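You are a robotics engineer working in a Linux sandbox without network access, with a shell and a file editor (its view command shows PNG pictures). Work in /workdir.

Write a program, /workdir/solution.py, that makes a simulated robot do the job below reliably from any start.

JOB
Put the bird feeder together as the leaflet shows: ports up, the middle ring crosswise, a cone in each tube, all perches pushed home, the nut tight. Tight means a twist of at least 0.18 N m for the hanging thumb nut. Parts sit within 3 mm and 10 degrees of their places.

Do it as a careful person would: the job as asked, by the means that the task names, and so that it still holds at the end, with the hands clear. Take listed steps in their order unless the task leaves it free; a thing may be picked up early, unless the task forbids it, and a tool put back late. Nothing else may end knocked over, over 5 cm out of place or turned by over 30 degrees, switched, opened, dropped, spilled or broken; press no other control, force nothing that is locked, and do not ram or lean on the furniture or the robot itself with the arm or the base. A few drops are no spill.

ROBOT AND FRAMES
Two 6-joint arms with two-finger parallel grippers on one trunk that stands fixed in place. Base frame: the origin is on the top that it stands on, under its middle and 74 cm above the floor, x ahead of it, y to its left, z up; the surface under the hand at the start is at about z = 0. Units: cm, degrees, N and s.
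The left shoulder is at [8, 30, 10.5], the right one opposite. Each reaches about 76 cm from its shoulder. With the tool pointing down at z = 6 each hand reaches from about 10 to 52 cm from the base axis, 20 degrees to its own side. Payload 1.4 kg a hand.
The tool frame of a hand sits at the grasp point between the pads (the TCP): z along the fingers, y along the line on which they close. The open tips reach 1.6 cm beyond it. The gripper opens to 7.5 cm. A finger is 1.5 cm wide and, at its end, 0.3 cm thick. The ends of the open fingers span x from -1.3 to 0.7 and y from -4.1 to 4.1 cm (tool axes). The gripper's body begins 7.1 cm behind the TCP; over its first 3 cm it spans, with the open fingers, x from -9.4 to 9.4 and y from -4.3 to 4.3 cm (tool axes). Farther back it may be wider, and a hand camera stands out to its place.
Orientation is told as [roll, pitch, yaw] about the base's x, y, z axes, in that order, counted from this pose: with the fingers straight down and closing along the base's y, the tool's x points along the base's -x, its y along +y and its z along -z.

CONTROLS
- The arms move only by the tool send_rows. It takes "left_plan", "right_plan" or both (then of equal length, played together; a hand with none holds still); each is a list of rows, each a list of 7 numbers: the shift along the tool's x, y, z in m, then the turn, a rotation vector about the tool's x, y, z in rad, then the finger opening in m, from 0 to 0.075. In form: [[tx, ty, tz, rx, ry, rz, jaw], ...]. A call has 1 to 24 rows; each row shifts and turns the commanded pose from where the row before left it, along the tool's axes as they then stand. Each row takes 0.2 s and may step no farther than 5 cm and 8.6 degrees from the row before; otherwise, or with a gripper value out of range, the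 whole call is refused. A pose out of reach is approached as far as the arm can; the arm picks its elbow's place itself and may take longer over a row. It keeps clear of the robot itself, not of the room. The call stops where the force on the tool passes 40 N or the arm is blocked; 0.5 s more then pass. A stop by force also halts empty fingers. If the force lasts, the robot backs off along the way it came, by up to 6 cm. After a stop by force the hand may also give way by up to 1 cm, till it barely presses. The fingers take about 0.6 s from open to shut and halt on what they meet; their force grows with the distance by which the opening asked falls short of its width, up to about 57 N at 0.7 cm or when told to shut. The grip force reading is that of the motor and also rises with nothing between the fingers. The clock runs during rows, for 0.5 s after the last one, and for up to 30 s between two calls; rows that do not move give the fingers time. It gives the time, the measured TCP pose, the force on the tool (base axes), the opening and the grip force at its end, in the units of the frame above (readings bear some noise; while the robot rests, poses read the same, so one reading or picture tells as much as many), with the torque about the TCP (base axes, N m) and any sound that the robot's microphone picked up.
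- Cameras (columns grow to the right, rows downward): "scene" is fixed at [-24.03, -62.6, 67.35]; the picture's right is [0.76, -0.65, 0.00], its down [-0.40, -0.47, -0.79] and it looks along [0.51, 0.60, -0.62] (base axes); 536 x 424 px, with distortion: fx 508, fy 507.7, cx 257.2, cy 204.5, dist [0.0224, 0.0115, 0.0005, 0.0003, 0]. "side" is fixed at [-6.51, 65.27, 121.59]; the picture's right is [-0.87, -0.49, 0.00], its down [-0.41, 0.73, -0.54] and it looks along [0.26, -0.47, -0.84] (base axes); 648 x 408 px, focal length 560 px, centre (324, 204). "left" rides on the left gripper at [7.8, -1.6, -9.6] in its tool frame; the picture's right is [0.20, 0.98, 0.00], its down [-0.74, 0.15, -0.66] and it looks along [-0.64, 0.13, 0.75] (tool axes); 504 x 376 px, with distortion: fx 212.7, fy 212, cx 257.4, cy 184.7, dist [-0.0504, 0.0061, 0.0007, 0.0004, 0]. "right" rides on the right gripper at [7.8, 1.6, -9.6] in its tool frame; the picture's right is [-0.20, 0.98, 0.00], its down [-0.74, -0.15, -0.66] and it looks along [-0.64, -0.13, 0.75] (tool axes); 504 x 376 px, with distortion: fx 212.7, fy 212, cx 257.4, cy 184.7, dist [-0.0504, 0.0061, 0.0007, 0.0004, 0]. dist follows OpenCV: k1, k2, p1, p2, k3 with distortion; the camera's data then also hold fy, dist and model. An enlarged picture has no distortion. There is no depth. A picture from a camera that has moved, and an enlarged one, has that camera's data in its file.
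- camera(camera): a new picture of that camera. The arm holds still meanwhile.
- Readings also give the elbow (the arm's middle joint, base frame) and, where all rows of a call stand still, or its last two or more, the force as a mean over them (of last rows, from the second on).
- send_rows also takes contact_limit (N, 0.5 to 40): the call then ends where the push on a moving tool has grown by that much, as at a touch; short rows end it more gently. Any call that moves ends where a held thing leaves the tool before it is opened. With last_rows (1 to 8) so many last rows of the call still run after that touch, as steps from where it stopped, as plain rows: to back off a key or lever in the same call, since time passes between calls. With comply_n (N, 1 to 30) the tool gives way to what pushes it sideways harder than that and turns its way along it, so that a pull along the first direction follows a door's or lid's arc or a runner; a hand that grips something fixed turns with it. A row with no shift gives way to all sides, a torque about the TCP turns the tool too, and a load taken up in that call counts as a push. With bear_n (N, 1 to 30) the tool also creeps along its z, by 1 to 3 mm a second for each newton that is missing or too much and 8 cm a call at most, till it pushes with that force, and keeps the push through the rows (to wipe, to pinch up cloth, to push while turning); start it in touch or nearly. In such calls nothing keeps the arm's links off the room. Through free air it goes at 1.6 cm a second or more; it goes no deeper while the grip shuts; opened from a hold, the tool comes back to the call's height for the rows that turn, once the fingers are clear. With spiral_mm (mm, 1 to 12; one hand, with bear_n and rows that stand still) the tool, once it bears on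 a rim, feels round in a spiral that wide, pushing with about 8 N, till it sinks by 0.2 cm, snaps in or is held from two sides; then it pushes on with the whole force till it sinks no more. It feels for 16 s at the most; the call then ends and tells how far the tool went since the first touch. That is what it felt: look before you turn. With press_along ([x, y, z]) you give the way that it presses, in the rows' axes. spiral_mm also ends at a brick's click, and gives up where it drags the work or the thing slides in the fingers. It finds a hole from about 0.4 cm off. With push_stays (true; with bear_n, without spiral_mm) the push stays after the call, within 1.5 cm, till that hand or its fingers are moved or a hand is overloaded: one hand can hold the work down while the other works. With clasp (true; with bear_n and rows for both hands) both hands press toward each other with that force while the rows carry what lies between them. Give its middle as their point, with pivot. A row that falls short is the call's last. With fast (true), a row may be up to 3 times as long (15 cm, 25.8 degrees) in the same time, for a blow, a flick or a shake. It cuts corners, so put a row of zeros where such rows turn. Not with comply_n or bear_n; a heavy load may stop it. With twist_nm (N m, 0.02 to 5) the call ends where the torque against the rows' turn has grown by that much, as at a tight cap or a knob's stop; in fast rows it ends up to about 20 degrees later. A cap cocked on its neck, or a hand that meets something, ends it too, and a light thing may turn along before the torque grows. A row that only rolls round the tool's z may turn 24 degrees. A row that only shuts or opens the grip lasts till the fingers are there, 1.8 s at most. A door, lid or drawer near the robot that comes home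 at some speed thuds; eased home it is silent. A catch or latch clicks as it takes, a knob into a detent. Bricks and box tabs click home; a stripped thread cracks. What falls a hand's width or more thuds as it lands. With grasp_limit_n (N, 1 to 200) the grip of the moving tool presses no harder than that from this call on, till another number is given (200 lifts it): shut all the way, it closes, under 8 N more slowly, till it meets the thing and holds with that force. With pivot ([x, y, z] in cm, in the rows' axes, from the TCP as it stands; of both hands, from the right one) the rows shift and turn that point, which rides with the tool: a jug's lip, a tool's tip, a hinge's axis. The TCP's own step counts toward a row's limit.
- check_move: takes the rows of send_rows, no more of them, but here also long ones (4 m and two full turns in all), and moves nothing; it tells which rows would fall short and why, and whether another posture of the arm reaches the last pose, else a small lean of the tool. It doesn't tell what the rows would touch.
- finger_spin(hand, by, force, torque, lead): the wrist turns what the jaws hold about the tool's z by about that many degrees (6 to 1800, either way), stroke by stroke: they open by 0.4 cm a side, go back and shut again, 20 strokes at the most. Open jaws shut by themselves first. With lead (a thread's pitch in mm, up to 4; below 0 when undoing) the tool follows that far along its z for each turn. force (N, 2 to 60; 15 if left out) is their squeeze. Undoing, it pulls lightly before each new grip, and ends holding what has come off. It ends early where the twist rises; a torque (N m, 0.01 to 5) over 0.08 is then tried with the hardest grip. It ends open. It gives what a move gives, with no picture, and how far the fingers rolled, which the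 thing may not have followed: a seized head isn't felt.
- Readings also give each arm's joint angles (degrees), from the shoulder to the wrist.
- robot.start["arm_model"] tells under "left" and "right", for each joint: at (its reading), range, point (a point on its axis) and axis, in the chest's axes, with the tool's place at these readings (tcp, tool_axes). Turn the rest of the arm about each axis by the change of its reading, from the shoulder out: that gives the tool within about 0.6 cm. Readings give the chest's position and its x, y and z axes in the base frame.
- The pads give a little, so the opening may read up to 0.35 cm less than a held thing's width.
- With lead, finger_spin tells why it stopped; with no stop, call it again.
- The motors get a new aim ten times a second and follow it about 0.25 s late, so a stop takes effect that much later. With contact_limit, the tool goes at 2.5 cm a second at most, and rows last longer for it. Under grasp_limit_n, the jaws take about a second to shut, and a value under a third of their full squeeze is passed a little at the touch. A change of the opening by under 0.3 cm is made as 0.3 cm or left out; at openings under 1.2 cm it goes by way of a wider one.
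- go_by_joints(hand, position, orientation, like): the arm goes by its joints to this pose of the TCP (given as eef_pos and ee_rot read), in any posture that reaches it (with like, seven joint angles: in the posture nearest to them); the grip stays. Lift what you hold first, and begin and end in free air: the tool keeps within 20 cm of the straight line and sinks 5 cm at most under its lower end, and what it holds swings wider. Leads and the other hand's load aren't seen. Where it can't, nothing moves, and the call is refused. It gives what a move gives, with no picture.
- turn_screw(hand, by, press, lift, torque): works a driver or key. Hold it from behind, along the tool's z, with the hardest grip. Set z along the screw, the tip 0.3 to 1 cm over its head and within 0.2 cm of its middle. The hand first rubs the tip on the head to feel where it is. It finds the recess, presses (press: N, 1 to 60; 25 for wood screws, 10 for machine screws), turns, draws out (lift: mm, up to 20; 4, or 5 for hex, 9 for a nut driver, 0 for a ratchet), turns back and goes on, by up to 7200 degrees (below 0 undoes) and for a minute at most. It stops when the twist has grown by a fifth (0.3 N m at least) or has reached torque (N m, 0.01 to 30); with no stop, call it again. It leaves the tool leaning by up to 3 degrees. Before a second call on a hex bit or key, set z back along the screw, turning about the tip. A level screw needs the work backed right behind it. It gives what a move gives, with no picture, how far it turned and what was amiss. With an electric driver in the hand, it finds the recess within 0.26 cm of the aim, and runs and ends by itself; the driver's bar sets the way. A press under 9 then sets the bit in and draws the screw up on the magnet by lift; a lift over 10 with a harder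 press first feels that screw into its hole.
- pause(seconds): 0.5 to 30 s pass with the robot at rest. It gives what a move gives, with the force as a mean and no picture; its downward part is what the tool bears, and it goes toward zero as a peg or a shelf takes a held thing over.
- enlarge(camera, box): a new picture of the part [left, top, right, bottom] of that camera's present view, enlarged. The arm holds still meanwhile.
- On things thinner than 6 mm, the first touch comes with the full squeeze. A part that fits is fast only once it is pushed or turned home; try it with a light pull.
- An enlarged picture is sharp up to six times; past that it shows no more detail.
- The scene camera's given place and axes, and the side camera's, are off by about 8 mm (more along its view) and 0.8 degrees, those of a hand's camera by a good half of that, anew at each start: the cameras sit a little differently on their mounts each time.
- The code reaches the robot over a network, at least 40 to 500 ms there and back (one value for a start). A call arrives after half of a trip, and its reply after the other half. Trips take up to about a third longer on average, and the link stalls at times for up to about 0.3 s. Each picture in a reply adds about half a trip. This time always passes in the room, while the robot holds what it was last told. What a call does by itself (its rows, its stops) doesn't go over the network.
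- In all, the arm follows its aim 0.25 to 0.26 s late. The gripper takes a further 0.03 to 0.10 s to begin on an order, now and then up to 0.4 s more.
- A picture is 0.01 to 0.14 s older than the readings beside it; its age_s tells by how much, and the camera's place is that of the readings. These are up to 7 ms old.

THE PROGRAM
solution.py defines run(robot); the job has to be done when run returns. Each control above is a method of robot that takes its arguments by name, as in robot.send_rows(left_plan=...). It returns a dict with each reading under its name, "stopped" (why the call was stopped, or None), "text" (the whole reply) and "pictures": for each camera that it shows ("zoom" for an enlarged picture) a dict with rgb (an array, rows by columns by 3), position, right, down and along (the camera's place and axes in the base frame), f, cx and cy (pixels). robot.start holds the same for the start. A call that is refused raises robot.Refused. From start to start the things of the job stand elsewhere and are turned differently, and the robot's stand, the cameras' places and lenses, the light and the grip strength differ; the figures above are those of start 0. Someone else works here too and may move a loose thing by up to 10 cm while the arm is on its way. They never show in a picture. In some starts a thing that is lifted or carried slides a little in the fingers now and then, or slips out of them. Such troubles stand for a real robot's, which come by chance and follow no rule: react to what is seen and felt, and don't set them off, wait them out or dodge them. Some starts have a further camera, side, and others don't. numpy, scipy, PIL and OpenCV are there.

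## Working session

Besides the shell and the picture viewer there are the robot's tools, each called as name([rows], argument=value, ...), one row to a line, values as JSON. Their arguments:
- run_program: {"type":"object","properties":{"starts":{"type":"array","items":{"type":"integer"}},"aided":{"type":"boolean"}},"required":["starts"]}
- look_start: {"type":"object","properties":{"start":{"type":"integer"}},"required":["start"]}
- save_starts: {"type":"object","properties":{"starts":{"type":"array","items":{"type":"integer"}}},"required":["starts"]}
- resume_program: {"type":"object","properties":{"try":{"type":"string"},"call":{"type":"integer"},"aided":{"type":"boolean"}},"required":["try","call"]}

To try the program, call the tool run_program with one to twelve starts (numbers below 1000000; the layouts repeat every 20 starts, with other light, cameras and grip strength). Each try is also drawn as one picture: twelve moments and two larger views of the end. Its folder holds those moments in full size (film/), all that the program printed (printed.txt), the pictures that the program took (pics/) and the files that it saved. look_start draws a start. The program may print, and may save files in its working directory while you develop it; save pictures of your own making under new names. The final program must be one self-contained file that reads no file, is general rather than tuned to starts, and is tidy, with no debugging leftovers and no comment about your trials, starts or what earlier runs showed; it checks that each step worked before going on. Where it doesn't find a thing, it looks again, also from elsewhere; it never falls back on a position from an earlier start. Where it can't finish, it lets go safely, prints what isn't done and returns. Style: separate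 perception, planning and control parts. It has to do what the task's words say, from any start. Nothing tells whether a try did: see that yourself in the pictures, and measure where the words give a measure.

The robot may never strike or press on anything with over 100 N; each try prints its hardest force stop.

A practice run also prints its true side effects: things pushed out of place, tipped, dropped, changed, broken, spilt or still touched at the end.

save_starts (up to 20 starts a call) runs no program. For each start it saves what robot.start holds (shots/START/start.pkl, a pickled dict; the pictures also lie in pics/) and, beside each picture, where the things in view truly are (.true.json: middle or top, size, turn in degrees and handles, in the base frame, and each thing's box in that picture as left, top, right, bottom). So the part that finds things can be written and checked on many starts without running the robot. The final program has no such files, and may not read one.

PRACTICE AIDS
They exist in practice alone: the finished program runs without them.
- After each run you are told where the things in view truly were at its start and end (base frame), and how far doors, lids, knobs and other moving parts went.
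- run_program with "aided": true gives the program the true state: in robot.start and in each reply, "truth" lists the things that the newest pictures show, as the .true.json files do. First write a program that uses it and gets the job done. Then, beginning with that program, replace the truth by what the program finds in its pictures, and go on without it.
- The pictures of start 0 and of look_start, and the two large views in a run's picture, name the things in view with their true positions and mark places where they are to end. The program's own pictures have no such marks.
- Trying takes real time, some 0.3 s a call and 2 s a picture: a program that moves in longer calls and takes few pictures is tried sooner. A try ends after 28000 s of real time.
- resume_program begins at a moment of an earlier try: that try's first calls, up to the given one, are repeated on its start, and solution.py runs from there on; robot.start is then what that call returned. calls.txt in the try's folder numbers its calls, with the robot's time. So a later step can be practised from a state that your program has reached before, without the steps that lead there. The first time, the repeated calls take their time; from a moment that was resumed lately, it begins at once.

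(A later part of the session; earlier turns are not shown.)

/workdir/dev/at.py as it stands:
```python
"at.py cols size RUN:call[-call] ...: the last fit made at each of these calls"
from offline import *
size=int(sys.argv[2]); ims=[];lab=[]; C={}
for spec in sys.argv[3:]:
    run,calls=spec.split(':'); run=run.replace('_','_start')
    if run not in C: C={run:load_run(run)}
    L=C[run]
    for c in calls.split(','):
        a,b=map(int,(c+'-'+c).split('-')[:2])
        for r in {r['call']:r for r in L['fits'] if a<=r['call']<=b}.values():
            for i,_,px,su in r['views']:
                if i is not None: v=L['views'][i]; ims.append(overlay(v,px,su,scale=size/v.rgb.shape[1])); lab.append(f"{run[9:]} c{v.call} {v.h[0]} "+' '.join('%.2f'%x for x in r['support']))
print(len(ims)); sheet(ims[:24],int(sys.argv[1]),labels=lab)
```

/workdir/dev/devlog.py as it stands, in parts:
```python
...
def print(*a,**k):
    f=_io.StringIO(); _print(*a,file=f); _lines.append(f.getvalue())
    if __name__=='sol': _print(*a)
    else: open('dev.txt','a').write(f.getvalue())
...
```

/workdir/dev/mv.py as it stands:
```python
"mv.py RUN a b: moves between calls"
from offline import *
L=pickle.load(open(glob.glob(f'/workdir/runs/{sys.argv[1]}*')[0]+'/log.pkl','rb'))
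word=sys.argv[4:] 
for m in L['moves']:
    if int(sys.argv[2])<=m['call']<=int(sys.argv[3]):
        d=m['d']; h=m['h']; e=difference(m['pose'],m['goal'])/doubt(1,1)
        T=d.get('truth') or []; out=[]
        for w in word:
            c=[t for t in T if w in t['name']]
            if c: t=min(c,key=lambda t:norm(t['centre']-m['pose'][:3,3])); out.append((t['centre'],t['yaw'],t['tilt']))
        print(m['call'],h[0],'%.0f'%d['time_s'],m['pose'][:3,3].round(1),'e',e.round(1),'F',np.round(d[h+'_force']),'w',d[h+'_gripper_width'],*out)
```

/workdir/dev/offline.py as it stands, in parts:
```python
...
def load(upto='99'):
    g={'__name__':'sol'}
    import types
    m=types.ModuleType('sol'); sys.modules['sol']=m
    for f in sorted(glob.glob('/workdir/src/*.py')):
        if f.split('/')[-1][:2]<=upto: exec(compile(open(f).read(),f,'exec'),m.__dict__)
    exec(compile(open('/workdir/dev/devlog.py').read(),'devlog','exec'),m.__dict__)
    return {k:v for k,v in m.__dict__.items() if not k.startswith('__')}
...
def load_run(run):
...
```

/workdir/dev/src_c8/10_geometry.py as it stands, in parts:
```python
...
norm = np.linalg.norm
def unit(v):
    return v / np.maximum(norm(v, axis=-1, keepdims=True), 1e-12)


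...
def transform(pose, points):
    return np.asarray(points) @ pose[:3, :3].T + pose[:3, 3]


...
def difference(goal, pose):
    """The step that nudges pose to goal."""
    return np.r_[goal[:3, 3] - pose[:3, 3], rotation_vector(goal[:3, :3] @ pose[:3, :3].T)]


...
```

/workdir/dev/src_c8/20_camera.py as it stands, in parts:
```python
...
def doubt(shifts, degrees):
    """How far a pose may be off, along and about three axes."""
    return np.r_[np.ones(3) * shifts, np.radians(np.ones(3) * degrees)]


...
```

View /workdir/dev/m.png

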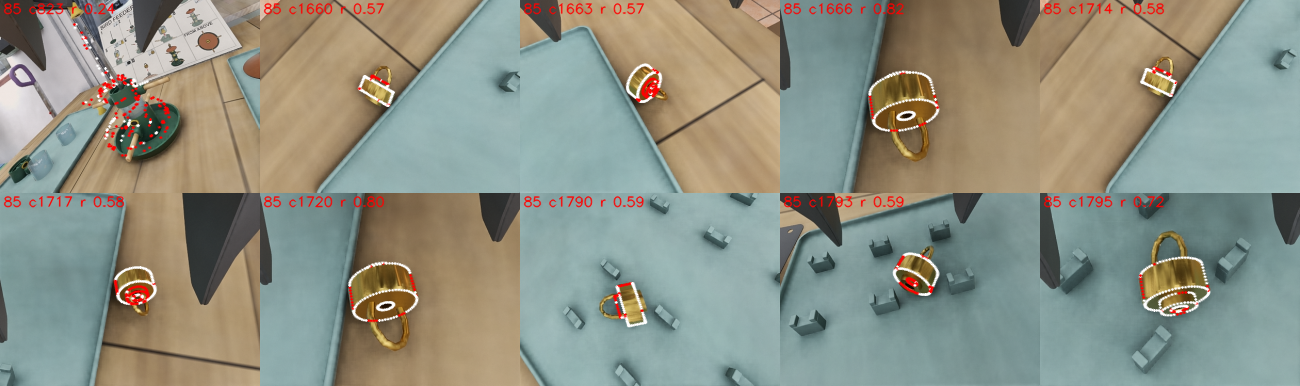

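```bash
cd /workdir
sed -n '/step2/,/^!! 346/p' runs/027_start82/dev.txt | grep -v "climb lookout\|relate" | tail -22 | cut -c1-130; grep -B9 "^!! 545 the f" runs/027_start82/dev.txt | cut -c1-150; grep -B7 "^!! \(259\|326\|888\)" runs/027_start90/dev.txt | cut -c1-130; cd dev; python3 mv.py 027_start90 876 896 | cut -c1-150; python3 at.py 5 260 027_82:335-346,535-545 027_90:250-259,326,878-888
```

```text
   lying ring [ 0.02 -0.06  0.07  0.1  -0.1   0.07] 0.63/0.95
   held ring [-0.03 -0.02 -0.03  0.36 -0.33 -0.38] 0.64/0.91 5.65
   lying perch [-0.18 -0.08 -0.04  0.02  0.   -0.1 ] 0.93/0.86
   held perch [ 0.11 -0.04 -0.04  0.1   0.71  0.65] 0.87/0.51 0.68
   climb meeting [ 0.18  0.64 -0.01  0.57] [  16.   -3.   16.  -38.   61. -138.  -20.]
   held ring [ 0.02 -0.   -0.03 -0.05  0.04 -0.  ] 0.62/0.78 5.63
   rel [-0.23  0.25  1.2 ] [0.46 0.22]
   rel [0.01 0.05 0.74] [ 0.01 -0.28]
   rel [ 0.05 -0.   -0.31] [-0.23  0.41]
   depth 0.58 0.37 [-0.    0.   -1.48]
   lying perch [-0.14 -0.02 -0.05 -0.   -0.    0.22] 0.94/0.74
   held perch [-0.01 -0.01 -0.02  0.03  0.21  0.29] 0.75/0.45 0.68
   climb meeting [0.72 0.55 0.5  0.68] [ 42.  24.  24. -39.  82.  16.   4.]
   held ring [-0.02  0.    0.03  0.07 -0.11  0.26] 0.66/0.33 5.63
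   rel [-0.45  0.04  0.88] [-0.15  0.25]
   rel [ 0.05 -0.18  0.89] [-0.44  1.17]
   rel [ 0.03  0.03 -0.38] [-0.4  -0.67]
   depth 0.62 0.43 [-0.07 -0.07 -0.08]
   [333] right heard: thud
   depth 0.0 0.0 [ 0.5  -0.01 -1.8 ]
   depth 0.46 0.0 [-0.48 -0.13 -1.8 ]
!! 346 a perch isn't in its socket
  seek perch 0.36/0.62(14.0 -36.8 1.37) 0.35/0.29(13.2 32.3 1.53) 0.34/0.00(5.0 -36.1 1.46)
  seek nut 0.54/0.89(35.1 -54.1 1.45) 0.35/0.40(37.8 52.5 1.32) 0.08/0.27(35.4 61.1 1.31)
  seek perch 0.46/0.18(13.2 33.4 0.39) 0.39/0.20(13.9 -35.0 0.30) 0.34/0.12(5.0 -38.2 0.40)
   lost ['perch']
   lying ring [-0.31  0.17 -0.04  0.09 -0.08  0.04] 0.56/0.60
   held ring [-0.15 -0.03 -0.08 -0.03 -0.34 -4.65] 0.63/0.54 5.7
   lying perch [-0.03  0.07 -0.06  0.    0.    0.06] 0.96/0.75
   width 1.48
   width 1.46
!! 545 the fingers missed the perch
   rel [ 0.04 -0.06 -0.21] [-0.85 -0.17]
   [230] right left hand out of reach, approached as far as the arm can: row 1 (row 1: joint 4 at its end (1 is at the shoulder); 
   climb lookout [0.7  0.7  0.69 0.68] [ 4.  4. -2. 28. 74. 21.  3. 25.]
   depth 0.27 0.19 [ 0.09 -0.08  0.04]
   climb lookout [0.7 0.7 0.7 0.7] [ 2. -6. 10. 40. 48. 22. -5. 20.]
   depth 0.32 0.41 [-0.32 -0.05 -1.16]
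   width 0.0
!! 259 the fingers missed the perch
--
== call 282 trouble t=397 real 815
   climb lookout [0.7 0.7 0.7 0.7] [-1. -2. -0.  1. 63. -3. -7. 32.]
   climb lookout [0.7 0.7 0.7 0.7] [ 1. -0. -2. 26. 20. 25. 25. 25.]
   climb lookout [0.55 0.7  0.57 0.68] [  6.  -2.   4.   8.  48.   3. -24.  27.]
   stack [ 0.26 -0.09 -0.05 -0.13 -0.03  0.  ] 0.55
   yaw [26.34 -5.94 -0.05] 0.55 [(-47, 0.5), (0, 0.73), (0, 0.73), (0, 0.73), (1, 0.73), (28, 0.56)]
   lying ring [-0.43  0.85 -0.22  0.    0.03 -9.38] 0.10/0.04
!! 326 the ring isn't where it was
--
   [863] right left hand out of reach, approached as far as the arm can: row 1 (row 1: joint 4 at its end (1 is at the shoulder); 
   climb lookout [0.7  0.69 0.7  0.7 ] [-6. -7. -3. 26. 54. 10. 40. 22.]
   depth 0.31 0.15 [-0.5 -0.  -1.2]
   climb lookout [0.7 0.7 0.7 0.7] [ 4. -4.  2. -7. 62. 11. -2. 20.]
   depth 0.32 0.56 [-0.14 -0.   -0.04]
   width 5.62
   width 5.62
!! 888 the fingers missed the perch
876 r 1190 [31.5 18.1 14.4] e [ 1.1 -0.7  0.7  0.6 -4.2 -7.3] F [-1. -6. -1.] w 7.5
877 r 1192 [29.3 21.7 13.7] e [ 1.6 -0.5  0.5  0.4 -4.1 -7.5] F [-0. -8.  0.] w 7.5
878 r 1193 [31.1 23.3 14.6] e [ 1.9 -0.6  0.8  0.8 -4.  -7.4] F [-1. -8. -1.] w 7.5
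879 r 1194 [35.4 24.1 14.9] e [ 1.8 -1.1  1.1  0.5 -3.8 -7.1] F [-2. -5.  2.] w 7.5
880 r 1200 [35.6 24.4 15.3] e [ 2.  -0.8  1.4  0.3 -4.7 -6. ] F [-0.  0.  2.] w 5.69
881 r 1201 [37.  25.9 14.7] e [ 1.5 -1.2  2.3  1.5 -6.3 -8.2] F [-14. -14.   1.] w 5.64
882 r 1202 [36.9 26.1 14.6] e [ 1.5 -1.1  2.2  1.8 -6.2 -8. ] F [-8. -7.  5.] w 5.62
883 r 1203 [36.8 26.3 14.5] e [ 1.4 -0.8  2.1  2.6 -6.1 -7.5] F [-10. -14.   4.] w 5.62
884 r 1209 [36.8 26.4 14.5] e [ 1.4 -0.8  2.   2.5 -6.1 -7.6] F [ -8. -12.   7.] w 5.62
885 r 1214 [36.8 26.4 14.5] e [ 1.4 -0.8  2.   2.6 -6.  -7.5] F [ -8. -10.   7.] w 5.62
886 r 1215 [36.8 26.4 14.4] e [ 1.2 -0.6  1.7  2.8 -6.  -7. ] F [-5. -2. 10.] w 5.62
887 r 1221 [36.8 26.4 14.4] e [ 1.1 -0.6  1.7  2.7 -5.8 -6.9] F [-6. -5.  8.] w 5.62
888 r 1227 [36.8 26.5 14.4] e [ 1.1 -0.5  1.6  2.7 -5.8 -6.8] F [-6. -5.  9.] w 5.62
889 r 1241 [34.  27.7 14.8] e [  2.3  -0.    2.   -3.  -15.7  -2.8] F [-2.  2. 11.] w 5.42
890 r 1243 [32.7 24.9 14.5] e [0. 0. 0. 0. 0. 0.] F [-4. -1. -0.] w 5.38
891 r 1253 [30.5 24.3 14.7] e [0. 0. 0. 0. 0. 0.] F [-2. -0. -0.] w 5.36
892 r 1263 [29.7 24.9 14.8] e [ 0.3 -0.2  0.1 -1.7 -2.8  0.5] F [-4. -9. -1.] w 5.35
893 r 1265 [28.7 25.  14.5] e [  3.1  -0.6   2.2  -3.3 -17.4   0. ] F [15. 11.  4.] w 5.35
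894 r 1266 [29.5 25.6 14.2] e [0. 0. 0. 0. 0. 0.] F [-1. -1.  2.] w 5.35
895 l 1272 [29.6 28.  13.6] e [0. 0. 0. 0. 0. 0.] F [ 2. -1.  0.] w 5.6
896 l 1278 [29.6 28.  13.5] e [0. 0. 0. 0. 0. 0.] F [ 1. -1. -2.] w 5.6
4
```

View /workdir/dev/m.png

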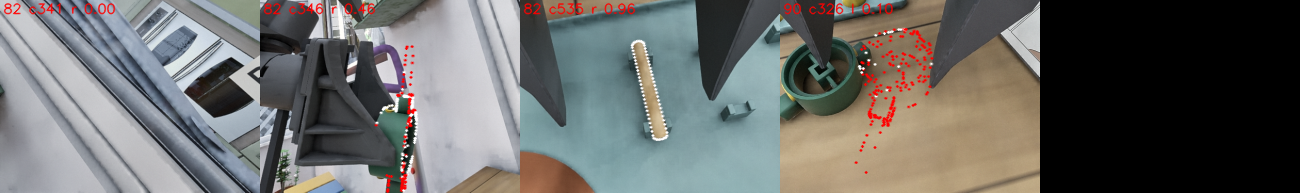

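```bash
cd /workdir; cat dev/mv.py; cat dev/devlog.py; grep -n "meeting\|\[230\]\|\[863\]" runs/027_start90/dev.txt | cut -c1-330; cd dev; python3 mv.py 027_start90 860 876 | cut -c1-150; echo;  python3 mv.py 027_start82 316 341 | cut -c1-150; python3 mv.py 027_start82 536 545 | cut -c1-150
```

```text
"mv.py RUN a b: moves between calls"
from offline import *
L=pickle.load(open(glob.glob(f'/workdir/runs/{sys.argv[1]}*')[0]+'/log.pkl','rb'))
word=sys.argv[4:] 
for m in L['moves']:
    if int(sys.argv[2])<=m['call']<=int(sys.argv[3]):
        d=m['d']; h=m['h']; e=difference(m['pose'],m['goal'])/doubt(1,1)
        T=d.get('truth') or []; out=[]
        for w in word:
            c=[t for t in T if w in t['name']]
            if c: t=min(c,key=lambda t:norm(t['centre']-m['pose'][:3,3])); out.append((t['centre'],t['yaw'],t['tilt']))
        print(m['call'],h[0],'%.0f'%d['time_s'],m['pose'][:3,3].round(1),'e',e.round(1),'F',np.round(d[h+'_force']),'w',d[h+'_gripper_width'],*out)

import pickle as _pk, time as _time, io as _io, base64 as _b64, zlib as _zl, traceback as _tb
class _Dev:
    def __init__(s): s.views=[]; s.moves=[]; s.tag=''; s.truth=None; s.calls=0; s.t0=_time.time(); s.reply=None; s.fits=[]; s.notes=[]; s.checks={}; s.arms=[]
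    def view(s,arm,view,reply):
        s.calls+=1; view.h=arm.name if arm else 'fixed'; view.tag=s.tag; view.call=s.calls; view.truth=s.truth=reply.get('truth')
        view.hands=[(a.place,a.width) for a in ((arm,arm.partner) if arm else ())]
        view.index=len(s.views); s.views.append({k:(cv2.imencode('.png',v)[1] if k=='rgb' else v) for k,v in view.__dict__.items() if k not in('blinds','edges','grain','hsv','free') and not k.startswith('_')})
    def move(s,arm,plan,options,reply):
        s.calls+=1; s.truth=reply.get('truth'); s.reply=reply
        s.moves.append(dict(call=s.calls,h=arm.name,tag=s.tag,opt=options,aim=arm.aim,told=arm.told,q=arm.q,q_goal=arm.q_goal,pose=arm.place,goal=arm.goal,d={k:v for k,v in reply.items() if k!='pictures'}))
        extra=[l for l in reply['text'].split('\n') if not l.startswith(('left_','right_','chest','time_s','left joints allow','right joints allow','stops so far'))]
        if extra: print('   [%d]'%s.calls,arm.name,' | '.join(extra)[:200])
    def fit(s,guesses,views,marks):
        rec=dict(tag=s.tag,call=s.calls,poses=[g.pose for g in guesses],support=[g.support for g in guesses],views=[])
        for j,v in enumerate(views):
            px=[];su=[]
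            for i,g in enumerate(guesses):
                m=marks[i*len(views)+j]
                if len(m)>2:
                    _,p,n,ga=project_marks(g.shape,g.pose,m,v); px.append(p); su.append(nearest_edges(v,p,n,np.hypot(.02*norm(ga,axis=1),.9))[1])
            rec['views'].append((getattr(v,'index',None),v.pose,np.concatenate(px).astype(np.float32) if px else np.zeros((0,2)),np.concatenate(su).astype(np.float16) if px else np.zeros(0)))
        s.fits.append(rec)
    def true(s,word):
        return [t for t in s.truth or [] if word in t['name']]
    def check(s,job,label):
        job.label=label; G=globals(); names={id(v):k for k,v in G.items() if isinstance(v,(Kind,Shape)) or (isinstance(v,type) and v.__module__==Kind.__module__)}
        class P(_pk.Pickler):
            def persistent_id(p,o): return 'robot' if o is job.robot else names.get(id(o))
        for v in [a.lens for a in job.arms]+list(job.fixed.values()): v.rgb=v.rgb*0; v.__dict__.pop('hsv',0)
        f=_io.BytesIO(); P(f).dump(job); s.checks[s.calls]=(label,_b64.b64encode(_zl.compress(f.getvalue())).decode()); s.tag=label
        print('== call',s.calls,label,'t=%.0f'%(s.reply['time_s'] if s.reply else 0),'real',round(_time.time()-s.t0))
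    def restore(s,robot):
        G=globals()
        if 'STATE' not in G: return None
        class U(_pk.Unpickler):
            def persistent_load(u,k): return robot if k=='robot' else G[k]
        job=U(_io.BytesIO(_zl.decompress(_b64.b64decode(STATE[1])))).load(); s.arms=job.arms; s.calls=STATE[0]
        for a in job.arms: a.__dict__.setdefault("push",NO_PUSH)
        return job
    def save(s,job=None):
        arms=[dict(name=a.name,offsets=a.offsets,camera=a.camera,mount=a.mount,chain=a.chain.__dict__,motors=a.motors.__dict__) for a in s.arms]
        _pk.dump(dict(views=s.views,moves=s.moves,arms=arms,fits=s.fits,notes=s.notes,checks=s.checks),open('log.pkl','wb')); print('real',round(_time.time()-s.t0),'cpu',round(_time.process_time()),'calls',s.calls,'pics',len(s.views))
DEV=_Dev()
_print=print; _lines=[]
def print(*a,**k):
    f=_io.StringIO(); _print(*a,file=f); _lines.append(f.getvalue())
    if __name__=='sol': _print(*a)
    else: open('dev.txt','a').write(f.getvalue())
np.set_printoptions(precision=2,suppress=True,linewidth=200)
def run(robot):
    try: main(robot)
    except Exception: print(_tb.format_exc())
    DEV.save(); _print(''.join([l for l in _lines if l.startswith('==')][-1:]+[l[:110].strip()+'\n' for l in _lines if l.startswith('!!')][-4:]),''.join(_lines)[-160:])
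39:   climb meeting [ 0.14 -0.    0.19  0.38] [ 33.  24.  11. -73.  13. -88.  10.]
45:   [230] right left hand out of reach, approached as far as the arm can: row 1 (row 1: joint 4 at its end (1 is at the shoulder); short by 0.9 cm and 2.0 degrees)
101:   climb meeting [0.65 0.77 0.78 0.73] [ 44.   8.  21. -38.  89.  -2.   9.]
190:   climb meeting [-0.   -0.   -0.01  0.22] [ 41.  25.  14. -13.  11.   7.  31.]
198:   [863] right left hand out of reach, approached as far as the arm can: row 1 (row 1: joint 4 at its end (1 is at the shoulder); short by 1.4 cm and 4.0 degrees)
860 r 1154 [35.5 27.2 12.3] e [ 0.3 -0.1 -0.1 -0.2 -0.1 -0.2] F [-6.  7. -2.] w 0.68
861 r 1156 [36.4 26.7 12.5] e [ 0.5 -0.2  0.  -0.1 -0.2 -0.8] F [-9.  5. -4.] w 0.68
862 r 1157 [36.9 26.5 12.4] e [ 0.5 -0.2 -0.2 -0.3 -0.  -0.6] F [-14.   7.  -6.] w 0.68
863 r 1158 [37.4 26.1 12.4] e [0. 0. 0. 0. 0. 0.] F [-15.   7.  -6.] w 0.68
864 r 1159 [38.3 25.3 12.9] e [ 1.  -0.8  0.5  0.1 -1.1 -1.9] F [-7. 12. -4.] w 2.58
865 r 1160 [37.2 25.9 13. ] e [ 1.7 -1.2  0.5 -0.7 -1.6 -4.3] F [-7.  6. -2.] w 2.59
866 r 1160 [37.2 25.9 13. ] e [ 1.7 -1.2  0.5 -0.7 -1.6 -4.3] F [-7.  5. -2.] w 2.59
867 r 1162 [34.9 24.7 13.6] e [ 1.3 -0.6 -0.2 -0.6 -1.5 -3.4] F [-1. 15. -5.] w 2.62
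868 r 1171 [31.6 23.  14.5] e [ 2.8 -1.   1.9  2.  -6.2 -9.6] F [-1.  6.  1.] w 7.5
869 r 1172 [30.5 20.9 13.2] e [  2.9  -1.2   1.4   1.6  -5.9 -10.9] F [ 1.  1. -2.] w 7.5
870 r 1174 [28.1 16.4 13.5] e [  2.1  -1.1   1.1   0.8  -6.1 -11.7] F [2. 6. 1.] w 7.5
871 r 1176 [24.5 13.  15.1] e [  1.2  -0.4   0.8   1.   -6.1 -11.7] F [2. 6. 0.] w 7.5
873 r 1179 [28.5 16.3 16. ] e [ 1.2 -0.9  0.8  0.6 -5.2 -9.2] F [-2. -7. -2.] w 7.5
874 r 1181 [31.1 18.2 18.4] e [ 1.2 -1.4  1.1  0.7 -5.2 -9.3] F [-2. -6. -2.] w 7.5
876 r 1190 [31.5 18.1 14.4] e [ 1.1 -0.7  0.7  0.6 -4.2 -7.3] F [-1. -6. -1.] w 7.5

316 r 407 [43.1 13.1 30.8] e [ 0.1 -0.2 -0.   0.2  0.  -0.2] F [-2.  0. -4.] w 7.48
318 r 409 [44.3  6.5 32.2] e [ 0.3 -0.1 -0.   0.2 -0.1 -0.1] F [2. 3. 0.] w 7.48
321 r 411 [43.  13.4 30.8] e [ 0.   0.1 -0.  -0.   0.1  0.3] F [-0. -1.  2.] w 7.48
323 r 412 [39.4 19.2 29.7] e [-0.2  0.2 -0.1 -0.3  0.1  0.2] F [-1. -2.  1.] w 7.48
324 r 413 [39.5 19.2 29.7] e [-0.   0.2 -0.1  0.   0.  -0. ] F [-2. -3. -1.] w 2.63
325 r 414 [41.7 21.2 30.2] e [ 0.1 -0.   0.1  0.2 -0.2  0.2] F [-4. -6. -3.] w 2.63
326 r 416 [41.8 21.3 30.2] e [ 0.1  0.   0.2  0.2 -0.2  0.1] F [-3. -5.  0.] w 0.68
327 r 417 [41.6 21.5 30.2] e [-0.1  0.4 -0.5 -0.6  0.2  0.5] F [2. 2. 9.] w 0.68
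328 r 418 [41.7 21.8 29.3] e [-0.1  0.5 -0.6  0.1 -0.1  0.5] F [-3. -5. 14.] w 0.68
329 r 419 [41.7 22.  28.4] e [-0.1  0.4 -0.9 -0.1  0.   0.7] F [-2. -3. 18.] w 0.68
330 r 420 [41.8 22.1 27.8] e [-0.1  0.4 -1.  -0.3  0.3  0.5] F [ -4. -11.  20.] w 0.68
331 r 422 [41.5 20.7 30.6] e [-0.3 -0.7  0.9  3.5 -2.   0. ] F [ 2.  4. -7.] w 0.68
332 r 423 [40.3 18.6 40.2] e [ -1.4  -2.6   9.8  18.4 -11.8  -1.1] F [ 0.  0. -2.] w 0.68
333 r 424 [40.3 18.5 40.3] e [ -1.4  -2.7  10.   18.7 -12.2  -1.1] F [ 0.  2. -1.] w 2.58
334 r 425 [40.  17.9 41.8] e [ -1.7  -3.3  11.3  20.9 -13.3  -1.2] F [0. 2. 1.] w 2.58
335 r 426 [40.  17.8 41.8] e [ -1.7  -3.3  11.3  20.9 -13.3  -1.2] F [0. 1. 1.] w 2.58
336 r 427 [38.  16.1 40.5] e [ -1.7  -2.9  10.3  21.5 -13.6  -1.1] F [4. 5. 2.] w 2.58
338 r 430 [33.6 11.7 38.8] e [ -1.7  -2.8   7.6  21.8 -13.8  -1.3] F [2. 4. 1.] w 7.5
340 r 431 [28.3  6.9 35.4] e [ -1.3  -2.    4.4  22.  -13.9  -1.3] F [ 1.  1. -2.] w 7.5
536 r 689 [ 27.5 -44.1   5.8] e [ 0.4  0.9 -1.7  4.7 -2.5 -0.6] F [ 1.  0. -2.] w 2.66
537 r 691 [ 27.8 -43.6   2.1] e [ 0.7  1.4 -0.9  5.3 -3.1 -0.1] F [-1. -6. 20.] w 2.65
538 r 692 [ 27.7 -43.8   2.2] e [ 0.5  1.2 -0.8  5.3 -3.  -0.5] F [-2.  3.  5.] w 2.65
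539 r 692 [ 27.4 -44.4   2.2] e [ 0.2  0.6 -0.8  3.8 -1.8 -0.5] F [-1.  3. -0.] w 2.66
540 r 693 [ 27.3 -44.6   2.2] e [ 0.1  0.4 -0.8  3.1 -1.3 -0.3] F [-0.  2.  1.] w 1.48
541 r 694 [ 27.4 -44.6   2.2] e [ 0.3  0.4 -0.8  2.9 -1.7 -0.5] F [ 4. -1.  3.] w 2.57
542 r 695 [ 27.2 -44.9   2.5] e [ 0.1 -0.1 -0.7  1.6 -1.1 -0.1] F [ 0.  0. -3.] w 2.58
543 r 696 [ 27.2 -44.9   2.5] e [ 0.  -0.1 -0.7  1.7 -1.1 -0.2] F [ 1.  0. -0.] w 1.46
544 r 697 [ 27.1 -44.9   2.6] e [-0.1 -0.1 -0.7  1.9 -0.9 -0.1] F [-1.  0. -1.] w 2.57
545 r 699 [ 27.  -45.2   6.6] e [-0.2 -0.2 -0.9  1.8 -1.1 -0.1] F [ 1.  0. -2.] w 2.57
```

```bash
cd /workdir
cd dev; cat > t60.py <<'E'
from offline import *
L=pickle.load(open('/workdir/runs/027_start82/log.pkl','rb'))
for m in L['moves']:
    if m['call'] in (330,): print(m['d']['text'][:900], m['d'].keys())
    if 305<=m['call']<=333: print(m['call'],m['h'],'lead',(difference(m['aim'],m['told'])/doubt(1,1)).round(1),'e',(difference(m['pose'],m['goal'])/doubt(1,1)).round(1), m['d']['right_force'], m['d']['left_force'])
out=[]
for r in sorted(glob.glob('/workdir/runs/027_*')):
    L=pickle.load(open(r+'/log.pkl','rb'))
    l=np.array([[norm(d[:3]),np.degrees(norm(d[3:])),m['call']] for m in L['moves'] for d in [difference(m['aim'],m['told'])]])
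    print(r[-2:],l[np.argsort(-l[:,0])[:4]].round(1).tolist())
E
python3 t60.py | cut -c1-200
```

```text
305 right lead [-0.2 -0.2 -4.  -6.5  4.3  0.1] e [-0.1  0.2  0.1  0.6 -0.2  0.2] [-0.4, -2.0, 8.5] [-0.4, 1.4, -10.8]
306 right lead [ -0.5  -0.6  -6.3 -10.9   6.7   0.1] e [-0.1  0.2 -0.3  0.2 -0.2  0.7] [-1.7, -3.5, 11.9] [-1.1, 2.4, -13.9]
307 right lead [ -1.   -1.   -8.7 -14.8   9.6   0.6] e [-0.   0.4 -0.   0.7 -0.6  0.6] [-2.1, -3.9, 15.1] [2.7, 6.8, -15.4]
308 right lead [ -1.5  -1.5 -10.1 -17.7  11.4   0.8] e [-0.1  0.2 -0.7  0.1  0.3  0.8] [0.1, -2.7, 18.6] [-4.3, 0.5, -24.2]
309 right lead [-0.5 -0.6 -5.4 -9.4  5.5  0.2] e [ 0.   0.3 -0.1  0.3 -0.   0.5] [-0.9, -0.4, 7.3] [1.3, 1.9, -7.1]
310 right lead [-0.1 -0.1 -1.3 -3.   1.3 -0. ] e [ 0.1 -0.   0.1  0.7 -0.1 -0. ] [0.2, 1.3, -1.0] [1.0, 1.3, -1.1]
311 right lead [-0.1  0.1 -0.3 -0.9  0.2 -0.2] e [ 0.1 -0.2 -1.  -1.4  0.9  0. ] [0.7, 1.9, -0.5] [1.0, 1.0, -2.3]
312 right lead [-0.2  0.1  0.6  0.4 -0.7 -0.3] e [ 0.2 -0.1 -0.3 -0.3  0.2  0.1] [-0.4, -1.1, -2.1] [1.9, 0.1, -0.6]
313 right lead [-0.2  0.1  0.5  0.3 -0.7 -0.2] e [ 0.2 -0.1 -0.3 -0.2  0.2 -0. ] [0.8, 1.3, -1.7] [0.9, 0.9, -0.2]
314 right lead [-0.  -0.1  0.3  0.  -0.5 -0.5] e [ 0.   0.  -0.2 -0.   0.1  0.3] [4.6, 6.0, 1.4] [1.6, -0.1, -0.9]
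316 right lead [-0.1  0.1  0.1 -0.4 -0.2  0.4] e [ 0.1 -0.2 -0.   0.2  0.  -0.2] [-1.7, 0.0, -3.7] [1.0, -0.3, -1.0]
318 right lead [-0.3  0.   0.1 -0.4 -0.   0.3] e [ 0.3 -0.1 -0.   0.2 -0.1 -0.1] [2.2, 2.7, 0.5] [1.4, 1.5, -0.7]
321 right lead [-0.   0.  -0.   0.2  0.  -0.5] e [ 0.   0.1 -0.  -0.   0.1  0.3] [-0.3, -0.7, 2.5] [1.4, 0.1, -1.4]
323 right lead [ 0.1 -0.1  0.1  0.6  0.1 -0.3] e [-0.2  0.2 -0.1 -0.3  0.1  0.2] [-0.8, -2.1, 0.8] [0.2, 0.0, -0.1]
324 right lead [-0.  -0.1  0.   0.2  0.2 -0.1] e [-0.   0.2 -0.1  0.   0.  -0. ] [-2.3, -2.9, -0.7] [1.4, 0.5, -1.0]
325 right lead [-0.1  0.1 -0.2 -0.2  0.6  0. ] e [ 0.1 -0.   0.1  0.2 -0.2  0.2] [-4.4, -5.7, -2.8] [1.3, 0.3, -1.4]
326 right lead [-0.  -0.  -0.3 -0.2  0.5  0.2] e [ 0.1  0.   0.2  0.2 -0.2  0.1] [-3.4, -5.0, 0.2] [1.2, 0.9, -0.6]
327 right lead [-0.2 -0.5 -4.2 -7.1  4.8  0.1] e [-0.1  0.4 -0.5 -0.6  0.2  0.5] [1.6, 1.9, 9.4] [5.7, 3.3, -6.9]
328 right lead [ -0.7  -1.   -7.5 -12.9   8.7   0.5] e [-0.1  0.5 -0.6  0.1 -0.1  0.5] [-2.9, -4.9, 13.8] [-0.6, 3.9, -17.7]
329 right lead [ -1.3  -1.6  -9.8 -17.3  11.4   0.7] e [-0.1  0.4 -0.9 -0.1  0.   0.7] [-1.9, -2.7, 18.1] [-0.4, 4.2, -18.7]
time_s: 419.9
left_eef_pos: [41.94, 24.54, 24.02]
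left_ee_rot: [59.6, -72.0, -108.7]
left_force: [2.6, 8.8, -20.0]
left_wrist_torque: [0.09, 0.18, -0.12]
left_gripper_width: 5.63
left_gripper_force: 49.8
left_joint angles: [-12.5, -20.1, 0.0, 128.9, -1.1, 30.8, -31.0]
left_elbow: [-0.9, 28.49, 35.31]
right_eef_pos: [42.03, 21.76, 27.32]
right_ee_rot: [122.3, -82.2, -74.2]
right_force: [-4.4, -10.8, 20.1]
right_wrist_torque: [0.25, -0.15, 0.01]
right_gripper_width: 0.68
right_gripper_force: 50.8
right_joint angles: [57.2, 27.0, 0.0, 86.1, -27.3, 99.4, 5.9]
right_elbow: [13.58, -18.21, 33.99]
left joints allow a turn about the tool's z of: [80.0, -150.0]
right joints allow a turn about the tool's z of: [110.0, -120.0]
chest position: [-0.0, 0.02, 10.5]
chest axes: [[1.0, 0.0, 0.0], [0.0, 1.0, 0.0], [0.0, 0.0, 1.0]] dict_keys(['stopped', 'text', 'time_s', 'left_eef_pos', 'left_ee_rot', 'left_force', 'left_wrist_torque', 'left_gripper_width', 'left_gr
330 right lead [ -2.   -2.2 -12.1 -21.4  13.9   1.4] e [-0.1  0.4 -1.  -0.3  0.3  0.5] [-4.4, -10.8, 20.1] [2.6, 8.8, -20.0]
331 right lead [ -0.3   0.2  -7.6 -14.6   8.9   0.8] e [-0.3 -0.7  0.9  3.5 -2.   0. ] [2.4, 3.9, -7.3] [-1.1, -1.5, 5.6]
332 right lead [  1.2   2.5 -11.3 -20.8  13.3   1.2] e [ -1.4  -2.6   9.8  18.4 -11.8  -1.1] [0.4, 0.4, -1.9] [2.1, 1.5, -0.8]
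333 right lead [  1.2   2.6 -11.4 -21.   13.7   1.2] e [ -1.4  -2.7  10.   18.7 -12.2  -1.1] [0.4, 1.5, -0.8] [2.1, 0.8, 0.0]
80 [[7.4, 17.2, 201.0], [6.5, 16.2, 992.0], [6.1, 15.9, 1014.0], [6.0, 16.4, 1082.0]]
81 [[9.1, 22.5, 309.0], [8.1, 18.6, 621.0], [7.3, 17.9, 308.0], [7.0, 17.3, 289.0]]
82 [[12.4, 25.6, 330.0], [12.0, 24.9, 335.0], [12.0, 24.9, 334.0], [11.8, 25.1, 333.0]]
83 [[8.4, 19.3, 528.0], [7.4, 18.5, 222.0], [6.8, 15.8, 527.0], [6.5, 18.2, 612.0]]
85 [[8.2, 18.6, 1079.0], [7.4, 19.1, 294.0], [7.4, 18.3, 237.0], [6.9, 16.0, 1130.0]]
86 [[11.3, 24.3, 242.0], [9.3, 19.8, 220.0], [9.2, 19.4, 241.0], [8.4, 18.3, 924.0]]
87 [[9.3, 19.6, 221.0], [8.5, 18.5, 918.0], [7.5, 16.2, 220.0], [7.4, 16.4, 593.0]]
89 [[8.3, 19.4, 297.0], [8.2, 19.3, 1041.0], [6.8, 15.8, 296.0], [6.8, 15.9, 1040.0]]
90 [[10.2, 21.3, 261.0], [10.0, 20.5, 266.0], [9.5, 19.4, 598.0], [9.3, 19.9, 571.0]]
91 [[8.7, 19.6, 1066.0], [7.9, 18.6, 342.0], [7.0, 15.8, 1065.0], [6.4, 14.7, 341.0]]
```

```bash
cd /workdir; grep -h "  depth" runs/027_*/dev.txt | awk '{gsub(/[\[\]]/," "); print $2,$3,$4,$5,$6}' | sort -k5 -n | awk '$5<-1.56||$5>-1.36||$2<0.33' | paste - - - ; grep -h "  depth" runs/027_*/dev.txt | wc -l; cd dev; cat > t61.py <<'E'
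from offline import *
L=load_run('027_start82')
for v in L['views']:
    if 312<v.call<322:
        T=v.truth; r=[t for t in T if 'ring' in t['name'] and t['centre'][2]>8]; p=[t for t in T if 'perch' in t['name'] and t['centre'][2]>8]
        print(v.call,v.h,[round(norm(np.subtract(a['centre'],b['centre'])),2) for a in r for b in p])
E
python3 t61.py; python3 at.py 3 440 027_82:313-322 027_90:232-245,868-875 027_86:222-240
```

```text
0.0 0.0 0.5 -0.01 -1.8	0.46 0.0 -0.48 -0.13 -1.8	0.57 0.31 -0.05 -0.02 -1.6
0.58 0.35 -0. 0. -1.6	0.62 0.39 0.14 -0.14 -1.6	0.64 0.29 -0.01 0.02 -1.56
0.66 0.26 -0.1 -0.03 -1.56	0.53 0.32 0.06 0.05 -1.52	0.67 0.31 0.04 -0. -1.52
0.6 0.27 -0.02 -0.01 -1.48	0.31 0.15 -0.5 -0. -1.2	0.62 0.35 0.25 -0.07 -1.2
0.32 0.41 -0.32 -0.05 -1.16	0.57 0.55 0.11 0.05 -1.04	0.71 0.3 0.22 -0.04 -1.04
0.59 0.33 0.2 0.46 -1.	0.35 0.38 0.09 0.49 -0.84	0.63 0.37 0.21 0.45 -0.72
0.53 0.39 0.17 -0.06 -0.2	0.65 0.38 0.36 -0.26 -0.12	0.62 0.43 -0.07 -0.07 -0.08
0.32 0.56 -0.14 -0. -0.04	0.27 0.19 0.09 -0.08 0.04	0.6 0.45 -0.23 0.16 0.08
64
315 fixed [np.float64(6.08), np.float64(6.03)]
317 fixed [np.float64(6.08), np.float64(6.03)]
319 right [np.float64(6.08), np.float64(6.03)]
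320 fixed [np.float64(6.08), np.float64(6.03)]
6
```

View /workdir/dev/m.png

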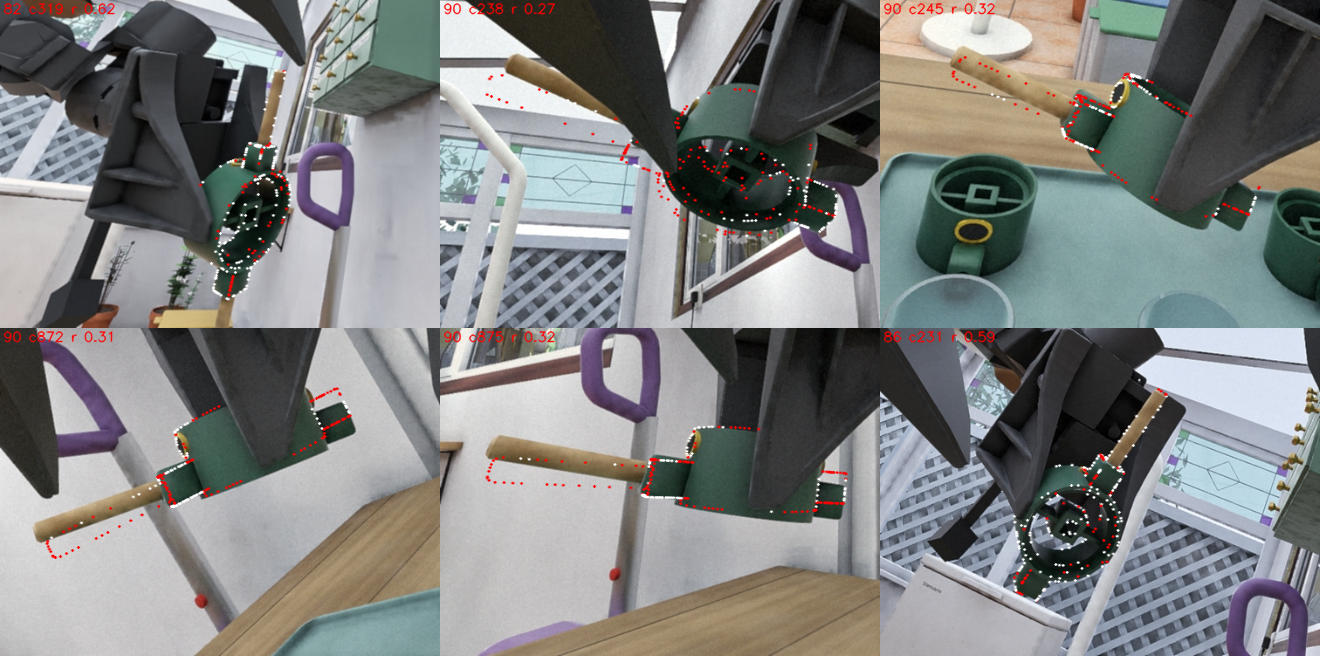

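```bash
cd /workdir
cat src/30_fit.py; sed -n '/^class Shape/,$p' src/15_shapes.py; cd dev; cat > t62.py <<'E'
from offline import *
C=[]
for r in sorted(glob.glob('/workdir/runs/02[67]_*')):
    try: L=load_run(r)
    except Exception as e: continue
    for f in L['fits']:
        if len(f['poses'])==1 and len(f['views'])==1 and f['views'][0][0] is not None and f['poses'][0][2,3]>4:
            v=L['views'][f['views'][0][0]]
            if v.hands and v.hands[0][1]>7 and 5.3<v.hands[1][1]<5.9 and v.truth:
                P=f['poses'][0]; mid=transform(P,1.5*Z)
                rings=[t for t in v.truth if 'ring' in t['name']]
                if not rings: continue
                t=min(rings,key=lambda t:norm(t['centre']-mid))
                if norm(t['centre']-mid)>5: continue
                ps=[np.subtract(p['centre'],t['centre']) for p in v.truth if 'perch' in p['name']]; ps=[p for p in ps if norm(p)<8 and abs(unit(p)@P[:3,0])>.9]
                side=0 if len(ps)==2 else 180
                d=[1.45-(norm(p)-6.07) for p in ps if (p@P[:3,0]>0)==(side==0)]
                C.append((r[-2:],v.call,v.__dict__,P,side,d[0] if d else None))
for c in C: c[2].pop('blinds')
pickle.dump(C,open('perches.pkl','wb')); print(len(C),sorted(round(c[5],2) for c in C if c[5] is not None)[:12],sum(c[5] is None for c in C))
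E
python3 t62.py
```

```text
# ======================================================================================
# Perception: fitting shapes to the edges in pictures
# ======================================================================================

@dataclass(eq=False)
class Guess:
    """Where a shape is thought to be. Its doubt counts along the given axes."""
    shape: Shape
    pose: np.ndarray
    doubt: np.ndarray
    axes: np.ndarray = field(default_factory=lambda: np.eye(3))
    support: float = 0.0                # the share of its edges that the pictures show


def unhidden(points, view, blinds):
    """Which points are in the picture with none of the (shape, pose) in front of them."""
    seen = view.shows(view.project(points), 2) & ((points - view.eye) @ view.pose[:3, 2] > 1)
    for shape, pose in blinds:
        back = inverse(pose)
        seen[seen] = ~shape.hides(transform(back, points[seen]), transform(back, view.eye))
    return seen


def visible_marks(shape, pose, view, others=(), most=220):
    marks = shape.outline(transform(inverse(pose), view.eye))
    marks = marks[view.shows(view.project(transform(pose, shape.marks[marks])))][:3 * most]
    blinds = [*view.blinds, *others, (shape, pose)]
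    return marks[unhidden(transform(pose, shape.marks[marks]), view, blinds)][:most]


def project_marks(shape, pose, marks, view):
    """Their places, their pixels, the edges' normals there, and the pixels along these per cm."""
    points, tangents = transform(pose, shape.marks[marks]), shape.tangents[marks] @ pose[:3, :3].T
    pixels = view.project(points)
    normals = unit(view.project(points + 0.01 * tangents) - pixels)[:, ::-1] * [1, -1]
    across = unit(np.cross(points - view.eye, tangents))
    gain = np.sum((view.project(points + 0.01 * across) - pixels) * normals, 1) / 0.01
    return points, pixels, normals, across * gain[:, None]


def read_pixels(image, pixels):
    return cv2.remap(image, pixels.astype(np.float32), None, cv2.INTER_LINEAR)


def edge_strength(edges, pixels, normals):
    """For rows of pixels, each row with one normal: how strong an edge runs across it."""
    doubled = np.c_[normals[:, 0] ** 2 - normals[:, 1] ** 2, 2 * normals[:, 0] * normals[:, 1]]
    return np.einsum("nkd,nd->nk", read_pixels(edges, pixels), doubled)


def nearest_edges(view, pixels, normals, reach):
    """How many pixels along each normal the likeliest edge lies, and how sure that is."""
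    span = np.ceil(min(2.5 * reach.max(), 40)) + 1
    steps = np.arange(-span, span + 1)
    across = pixels[:, None] + steps[:, None] * normals[:, None]
    along = normals[:, None, ::-1] * [1, -1]
    line = sum(edge_strength(view.edges, across + k * along, normals) for k in (-2.5, 0, 2.5)) / 2
    before, here, after = line[:, :-2], line[:, 1:-1], line[:, 2:]
    peak = (here >= before) & (here > after) & (here > view.grain)
    offsets = steps[1:-1] + (after - before) / np.where(peak, 4 * here - 2 * before - 2 * after, 1e9)
    sureness = np.where(peak, 1 - view.grain / np.maximum(here, view.grain), 0)
    sureness *= np.exp(-0.5 * (offsets / reach[:, None]) ** 2)
    best = np.arange(len(pixels)), sureness.argmax(1)
    return offsets[best], sureness[best]


def fit(guesses, views, reach=0.15, view_doubts=None):
    """Moves the guesses till their edges lie on those in the views, from about reach cm off."""
    bodies = [*guesses, *views]
    starts = [body.pose for body in bodies]
    axes = [np.kron(np.eye(2), guess.axes) for guess in guesses] + [np.eye(6)] * len(views)
    view_doubts = view_doubts or [VIEW_DOUBT if len(views) > 1 else SURE] * len(views)
    stiffness = np.concatenate([guess.doubt for guess in guesses] + view_doubts) ** -2
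    steps = np.zeros((len(bodies), 6))
    pairs = list(itertools.product(enumerate(guesses), enumerate(views, len(guesses))))
    for lap, slack in enumerate(np.r_[np.geomspace(reach, 0.02, 9), 0.02, 0.02, 0.02]):
        if lap % 6 == 0:
            marks = [visible_marks(guess.shape, guess.pose, view,
                                   [(other.shape, other.pose) for other in guesses if other is not guess])
                     for (_, guess), (_, view) in pairs]
        curvature, slope = np.diag(stiffness), -stiffness * steps.ravel()
        found, sought = np.zeros((2, len(guesses)))
        for ((i, guess), (j, view)), chosen in zip(pairs, marks):
            if len(chosen) < 3:
                continue
            points, pixels, normals, gains = project_marks(guess.shape, guess.pose, chosen, view)
            spread = np.hypot(slack * norm(gains, axis=1), 0.9)
            offsets, sureness = nearest_edges(view, pixels, normals, spread)
            rows = np.zeros((len(chosen), *steps.shape))
            rows[:, i] = np.c_[gains, np.cross(points - guess.pose[:3, 3], gains)] @ axes[i]
            rows[:, j] = -np.c_[gains, np.cross(points - view.eye, gains)]
            rows = rows.reshape(len(chosen), -1)
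            weighted = rows.T * sureness / spread ** 2 * min(1, 60 / len(chosen))
            curvature, slope = curvature + weighted @ rows, slope + weighted @ offsets
            found[i], sought[i] = found[i] + sureness.sum(), sought[i] + len(chosen)
        steps += np.linalg.solve(curvature, slope).reshape(steps.shape)
        for body, start, frame, step in zip(bodies, starts, axes, steps):
            body.pose = nudged(start, frame @ step)
    for guess, share in zip(guesses, found / np.maximum(sought, 20)):
        guess.support = share
    DEV.fit(guesses, views, marks)  # DEV
    for view, start in zip(views, starts[len(guesses):]):
        view.pose = start


def scan(shape, pose, views, offsets, blur, others=()):
    """How well the shape's edges meet those in the views when it is shifted by each offset."""
    total, count = np.zeros(len(offsets)), 0
    for view in views:
        marks = visible_marks(shape, pose, view, others, 100)
        if len(marks) > 2:
            points, _, normals, gains = project_marks(shape, pose, marks, view)
            ridges = view.ridges(blur * np.median(norm(gains, axis=1)))
            strength = edge_strength(ridges, view.project(points[:, None] + offsets), normals)
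            total, count = total + np.sum(np.maximum(strength, 0) ** 2, 0), count + len(marks)
    return total / max(count, 20)


def lattice(first, second, radius, step):
    """Offsets on a square grid along two directions."""
    ticks = np.arange(-int(radius / step), int(radius / step) + 1) * step
    return (ticks[:, None, None] * first + ticks[:, None] * second).reshape(-1, 3)


def slab(radius, step):
    """Offsets on three level grids, close over each other."""
    return np.concatenate([lattice(X, Y, radius, step) + height * Z for height in (-0.24, 0, 0.24)])


def cube(radius, step):
    ticks = np.arange(-round(radius / step), round(radius / step) + 1) * step
    return np.array(list(itertools.product(ticks, repeat=3)))


def best_match(shape, poses, views, offsets, blur, loyalty=0.0):
    """The score and the pose that the views bear out best, of the poses shifted by the offsets.

    With loyalty, the first pose as it stands wins unless another is better by that share.
    """
    matches, lengths = [], norm(offsets, axis=1)
    for pose in poses:
        strangeness = np.maximum(np.sqrt(lengths / max(lengths.max(), 0.1)), 0.4 * bool(matches))
        scores = scan(shape, pose, views, offsets, blur) * (1 - loyalty * strangeness)
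        matches.append((scores.max(), shift(offsets[scores.argmax()]) @ pose))
    return max(matches, key=lambda match: match[0])

class Shape:
    """A surface of triangles, with marks: the points at which edges are sought, in that order."""

    def __init__(self, *pieces, spacing=0.25):
        faces = np.concatenate(pieces)
        normals = np.cross(faces[:, 1] - faces[:, 0], faces[:, 2] - faces[:, 0])
        areas = norm(normals, axis=1) / 2
        self.faces, self.normals = faces[areas > 1e-9], unit(normals[areas > 1e-9])
        self.areas = areas[areas > 1e-9]
        sides = {}
        for face, normal in zip(self.faces.round(6).tolist(), self.normals):
            for a, b in itertools.combinations(map(tuple, face), 2):
                sides.setdefault((b, a) if (b, a) in sides else (a, b), []).append(normal)
        marks = []
        for ends, beside in sides.items():
            a, b = np.array(ends)
            first, second = beside[0], beside[-1] if len(beside) > 1 else np.zeros(3)
            if first @ second < 0.9999:
                count = int(norm(b - a) / spacing) + 1
                marks += [(a + (b - a) * (k + 0.5) / count, unit(b - a), first, second)
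                          for k in range(count)]
        marks = np.random.default_rng(0).permutation(marks)
        self.marks, self.tangents, self.beside = marks[:, 0], marks[:, 1], marks[:, 2:]

    def joined(self, other, pose=np.eye(4)):
        """This shape together with another that stands in that pose."""
        whole, turned = copy.copy(self), make_pose(pose[:3, :3])
        for name, change in (("faces", pose), ("marks", pose), ("normals", turned), ("tangents", turned),
                             ("beside", turned)):
            setattr(whole, name, np.r_[getattr(self, name), transform(change, getattr(other, name))])
        whole.areas = np.r_[self.areas, other.areas]
        return whole.only(np.random.default_rng(0).permutation(len(whole.marks)))

    def only(self, chosen):
        """The same shape, with edges to be sought at the chosen marks alone."""
        some = copy.copy(self)
        some.marks, some.tangents, some.beside = self.marks[chosen], self.tangents[chosen], self.beside[chosen]
        return some

    def focused(self, height, spread):
        """The same shape, with edges to be sought mostly near that height."""
        luck = spread * np.random.default_rng(0).gumbel(size=len(self.marks))
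        return self.only(np.argsort(np.abs(self.marks[:, 2] - height) - luck))

    def outline(self, eye):
        """Indices of the marks that are creases or contours when seen from there."""
        first, second = np.einsum("nkd,nd->kn", self.beside, eye - self.marks) > 0
        creased = np.sum(self.beside[:, 0] * self.beside[:, 1], 1) < 0.6
        return np.flatnonzero((first != second) | (creased & first))

    def hides(self, points, eye):
        """Which of the points it hides from the eye."""
        corners = self.faces - eye
        corners = corners[np.sum(corners[:, 0] * self.normals, 1) < -1e-4]
        rays = points - eye
        rays = (rays - 0.06 * unit(rays)).T.astype(np.float32)
        shares = np.linalg.inv(corners).transpose(2, 0, 1).astype(np.float32) @ rays
        return np.any((shares.min(0) >= 0) & (shares.sum(0) > 1), axis=0)

    def sample(self, count):
        """Points spread over the surface."""
        chance = np.random.default_rng(0)
        chosen = np.searchsorted(np.cumsum(self.areas), (np.arange(count) + 0.5) / count * self.areas.sum())
        return np.einsum("nk,nkd->nd", chance.dirichlet(np.ones(3), count), self.faces[chosen])

77 [np.float64(1.26), np.float64(1.32), np.float64(1.33), np.float64(1.36), np.float64(1.36), np.float64(1.36), np.float64(1.38), np.float64(1.38), np.float64(1.38), np.float64(1.39), np.float64(1.39), np.float64(1.39)] 0
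```

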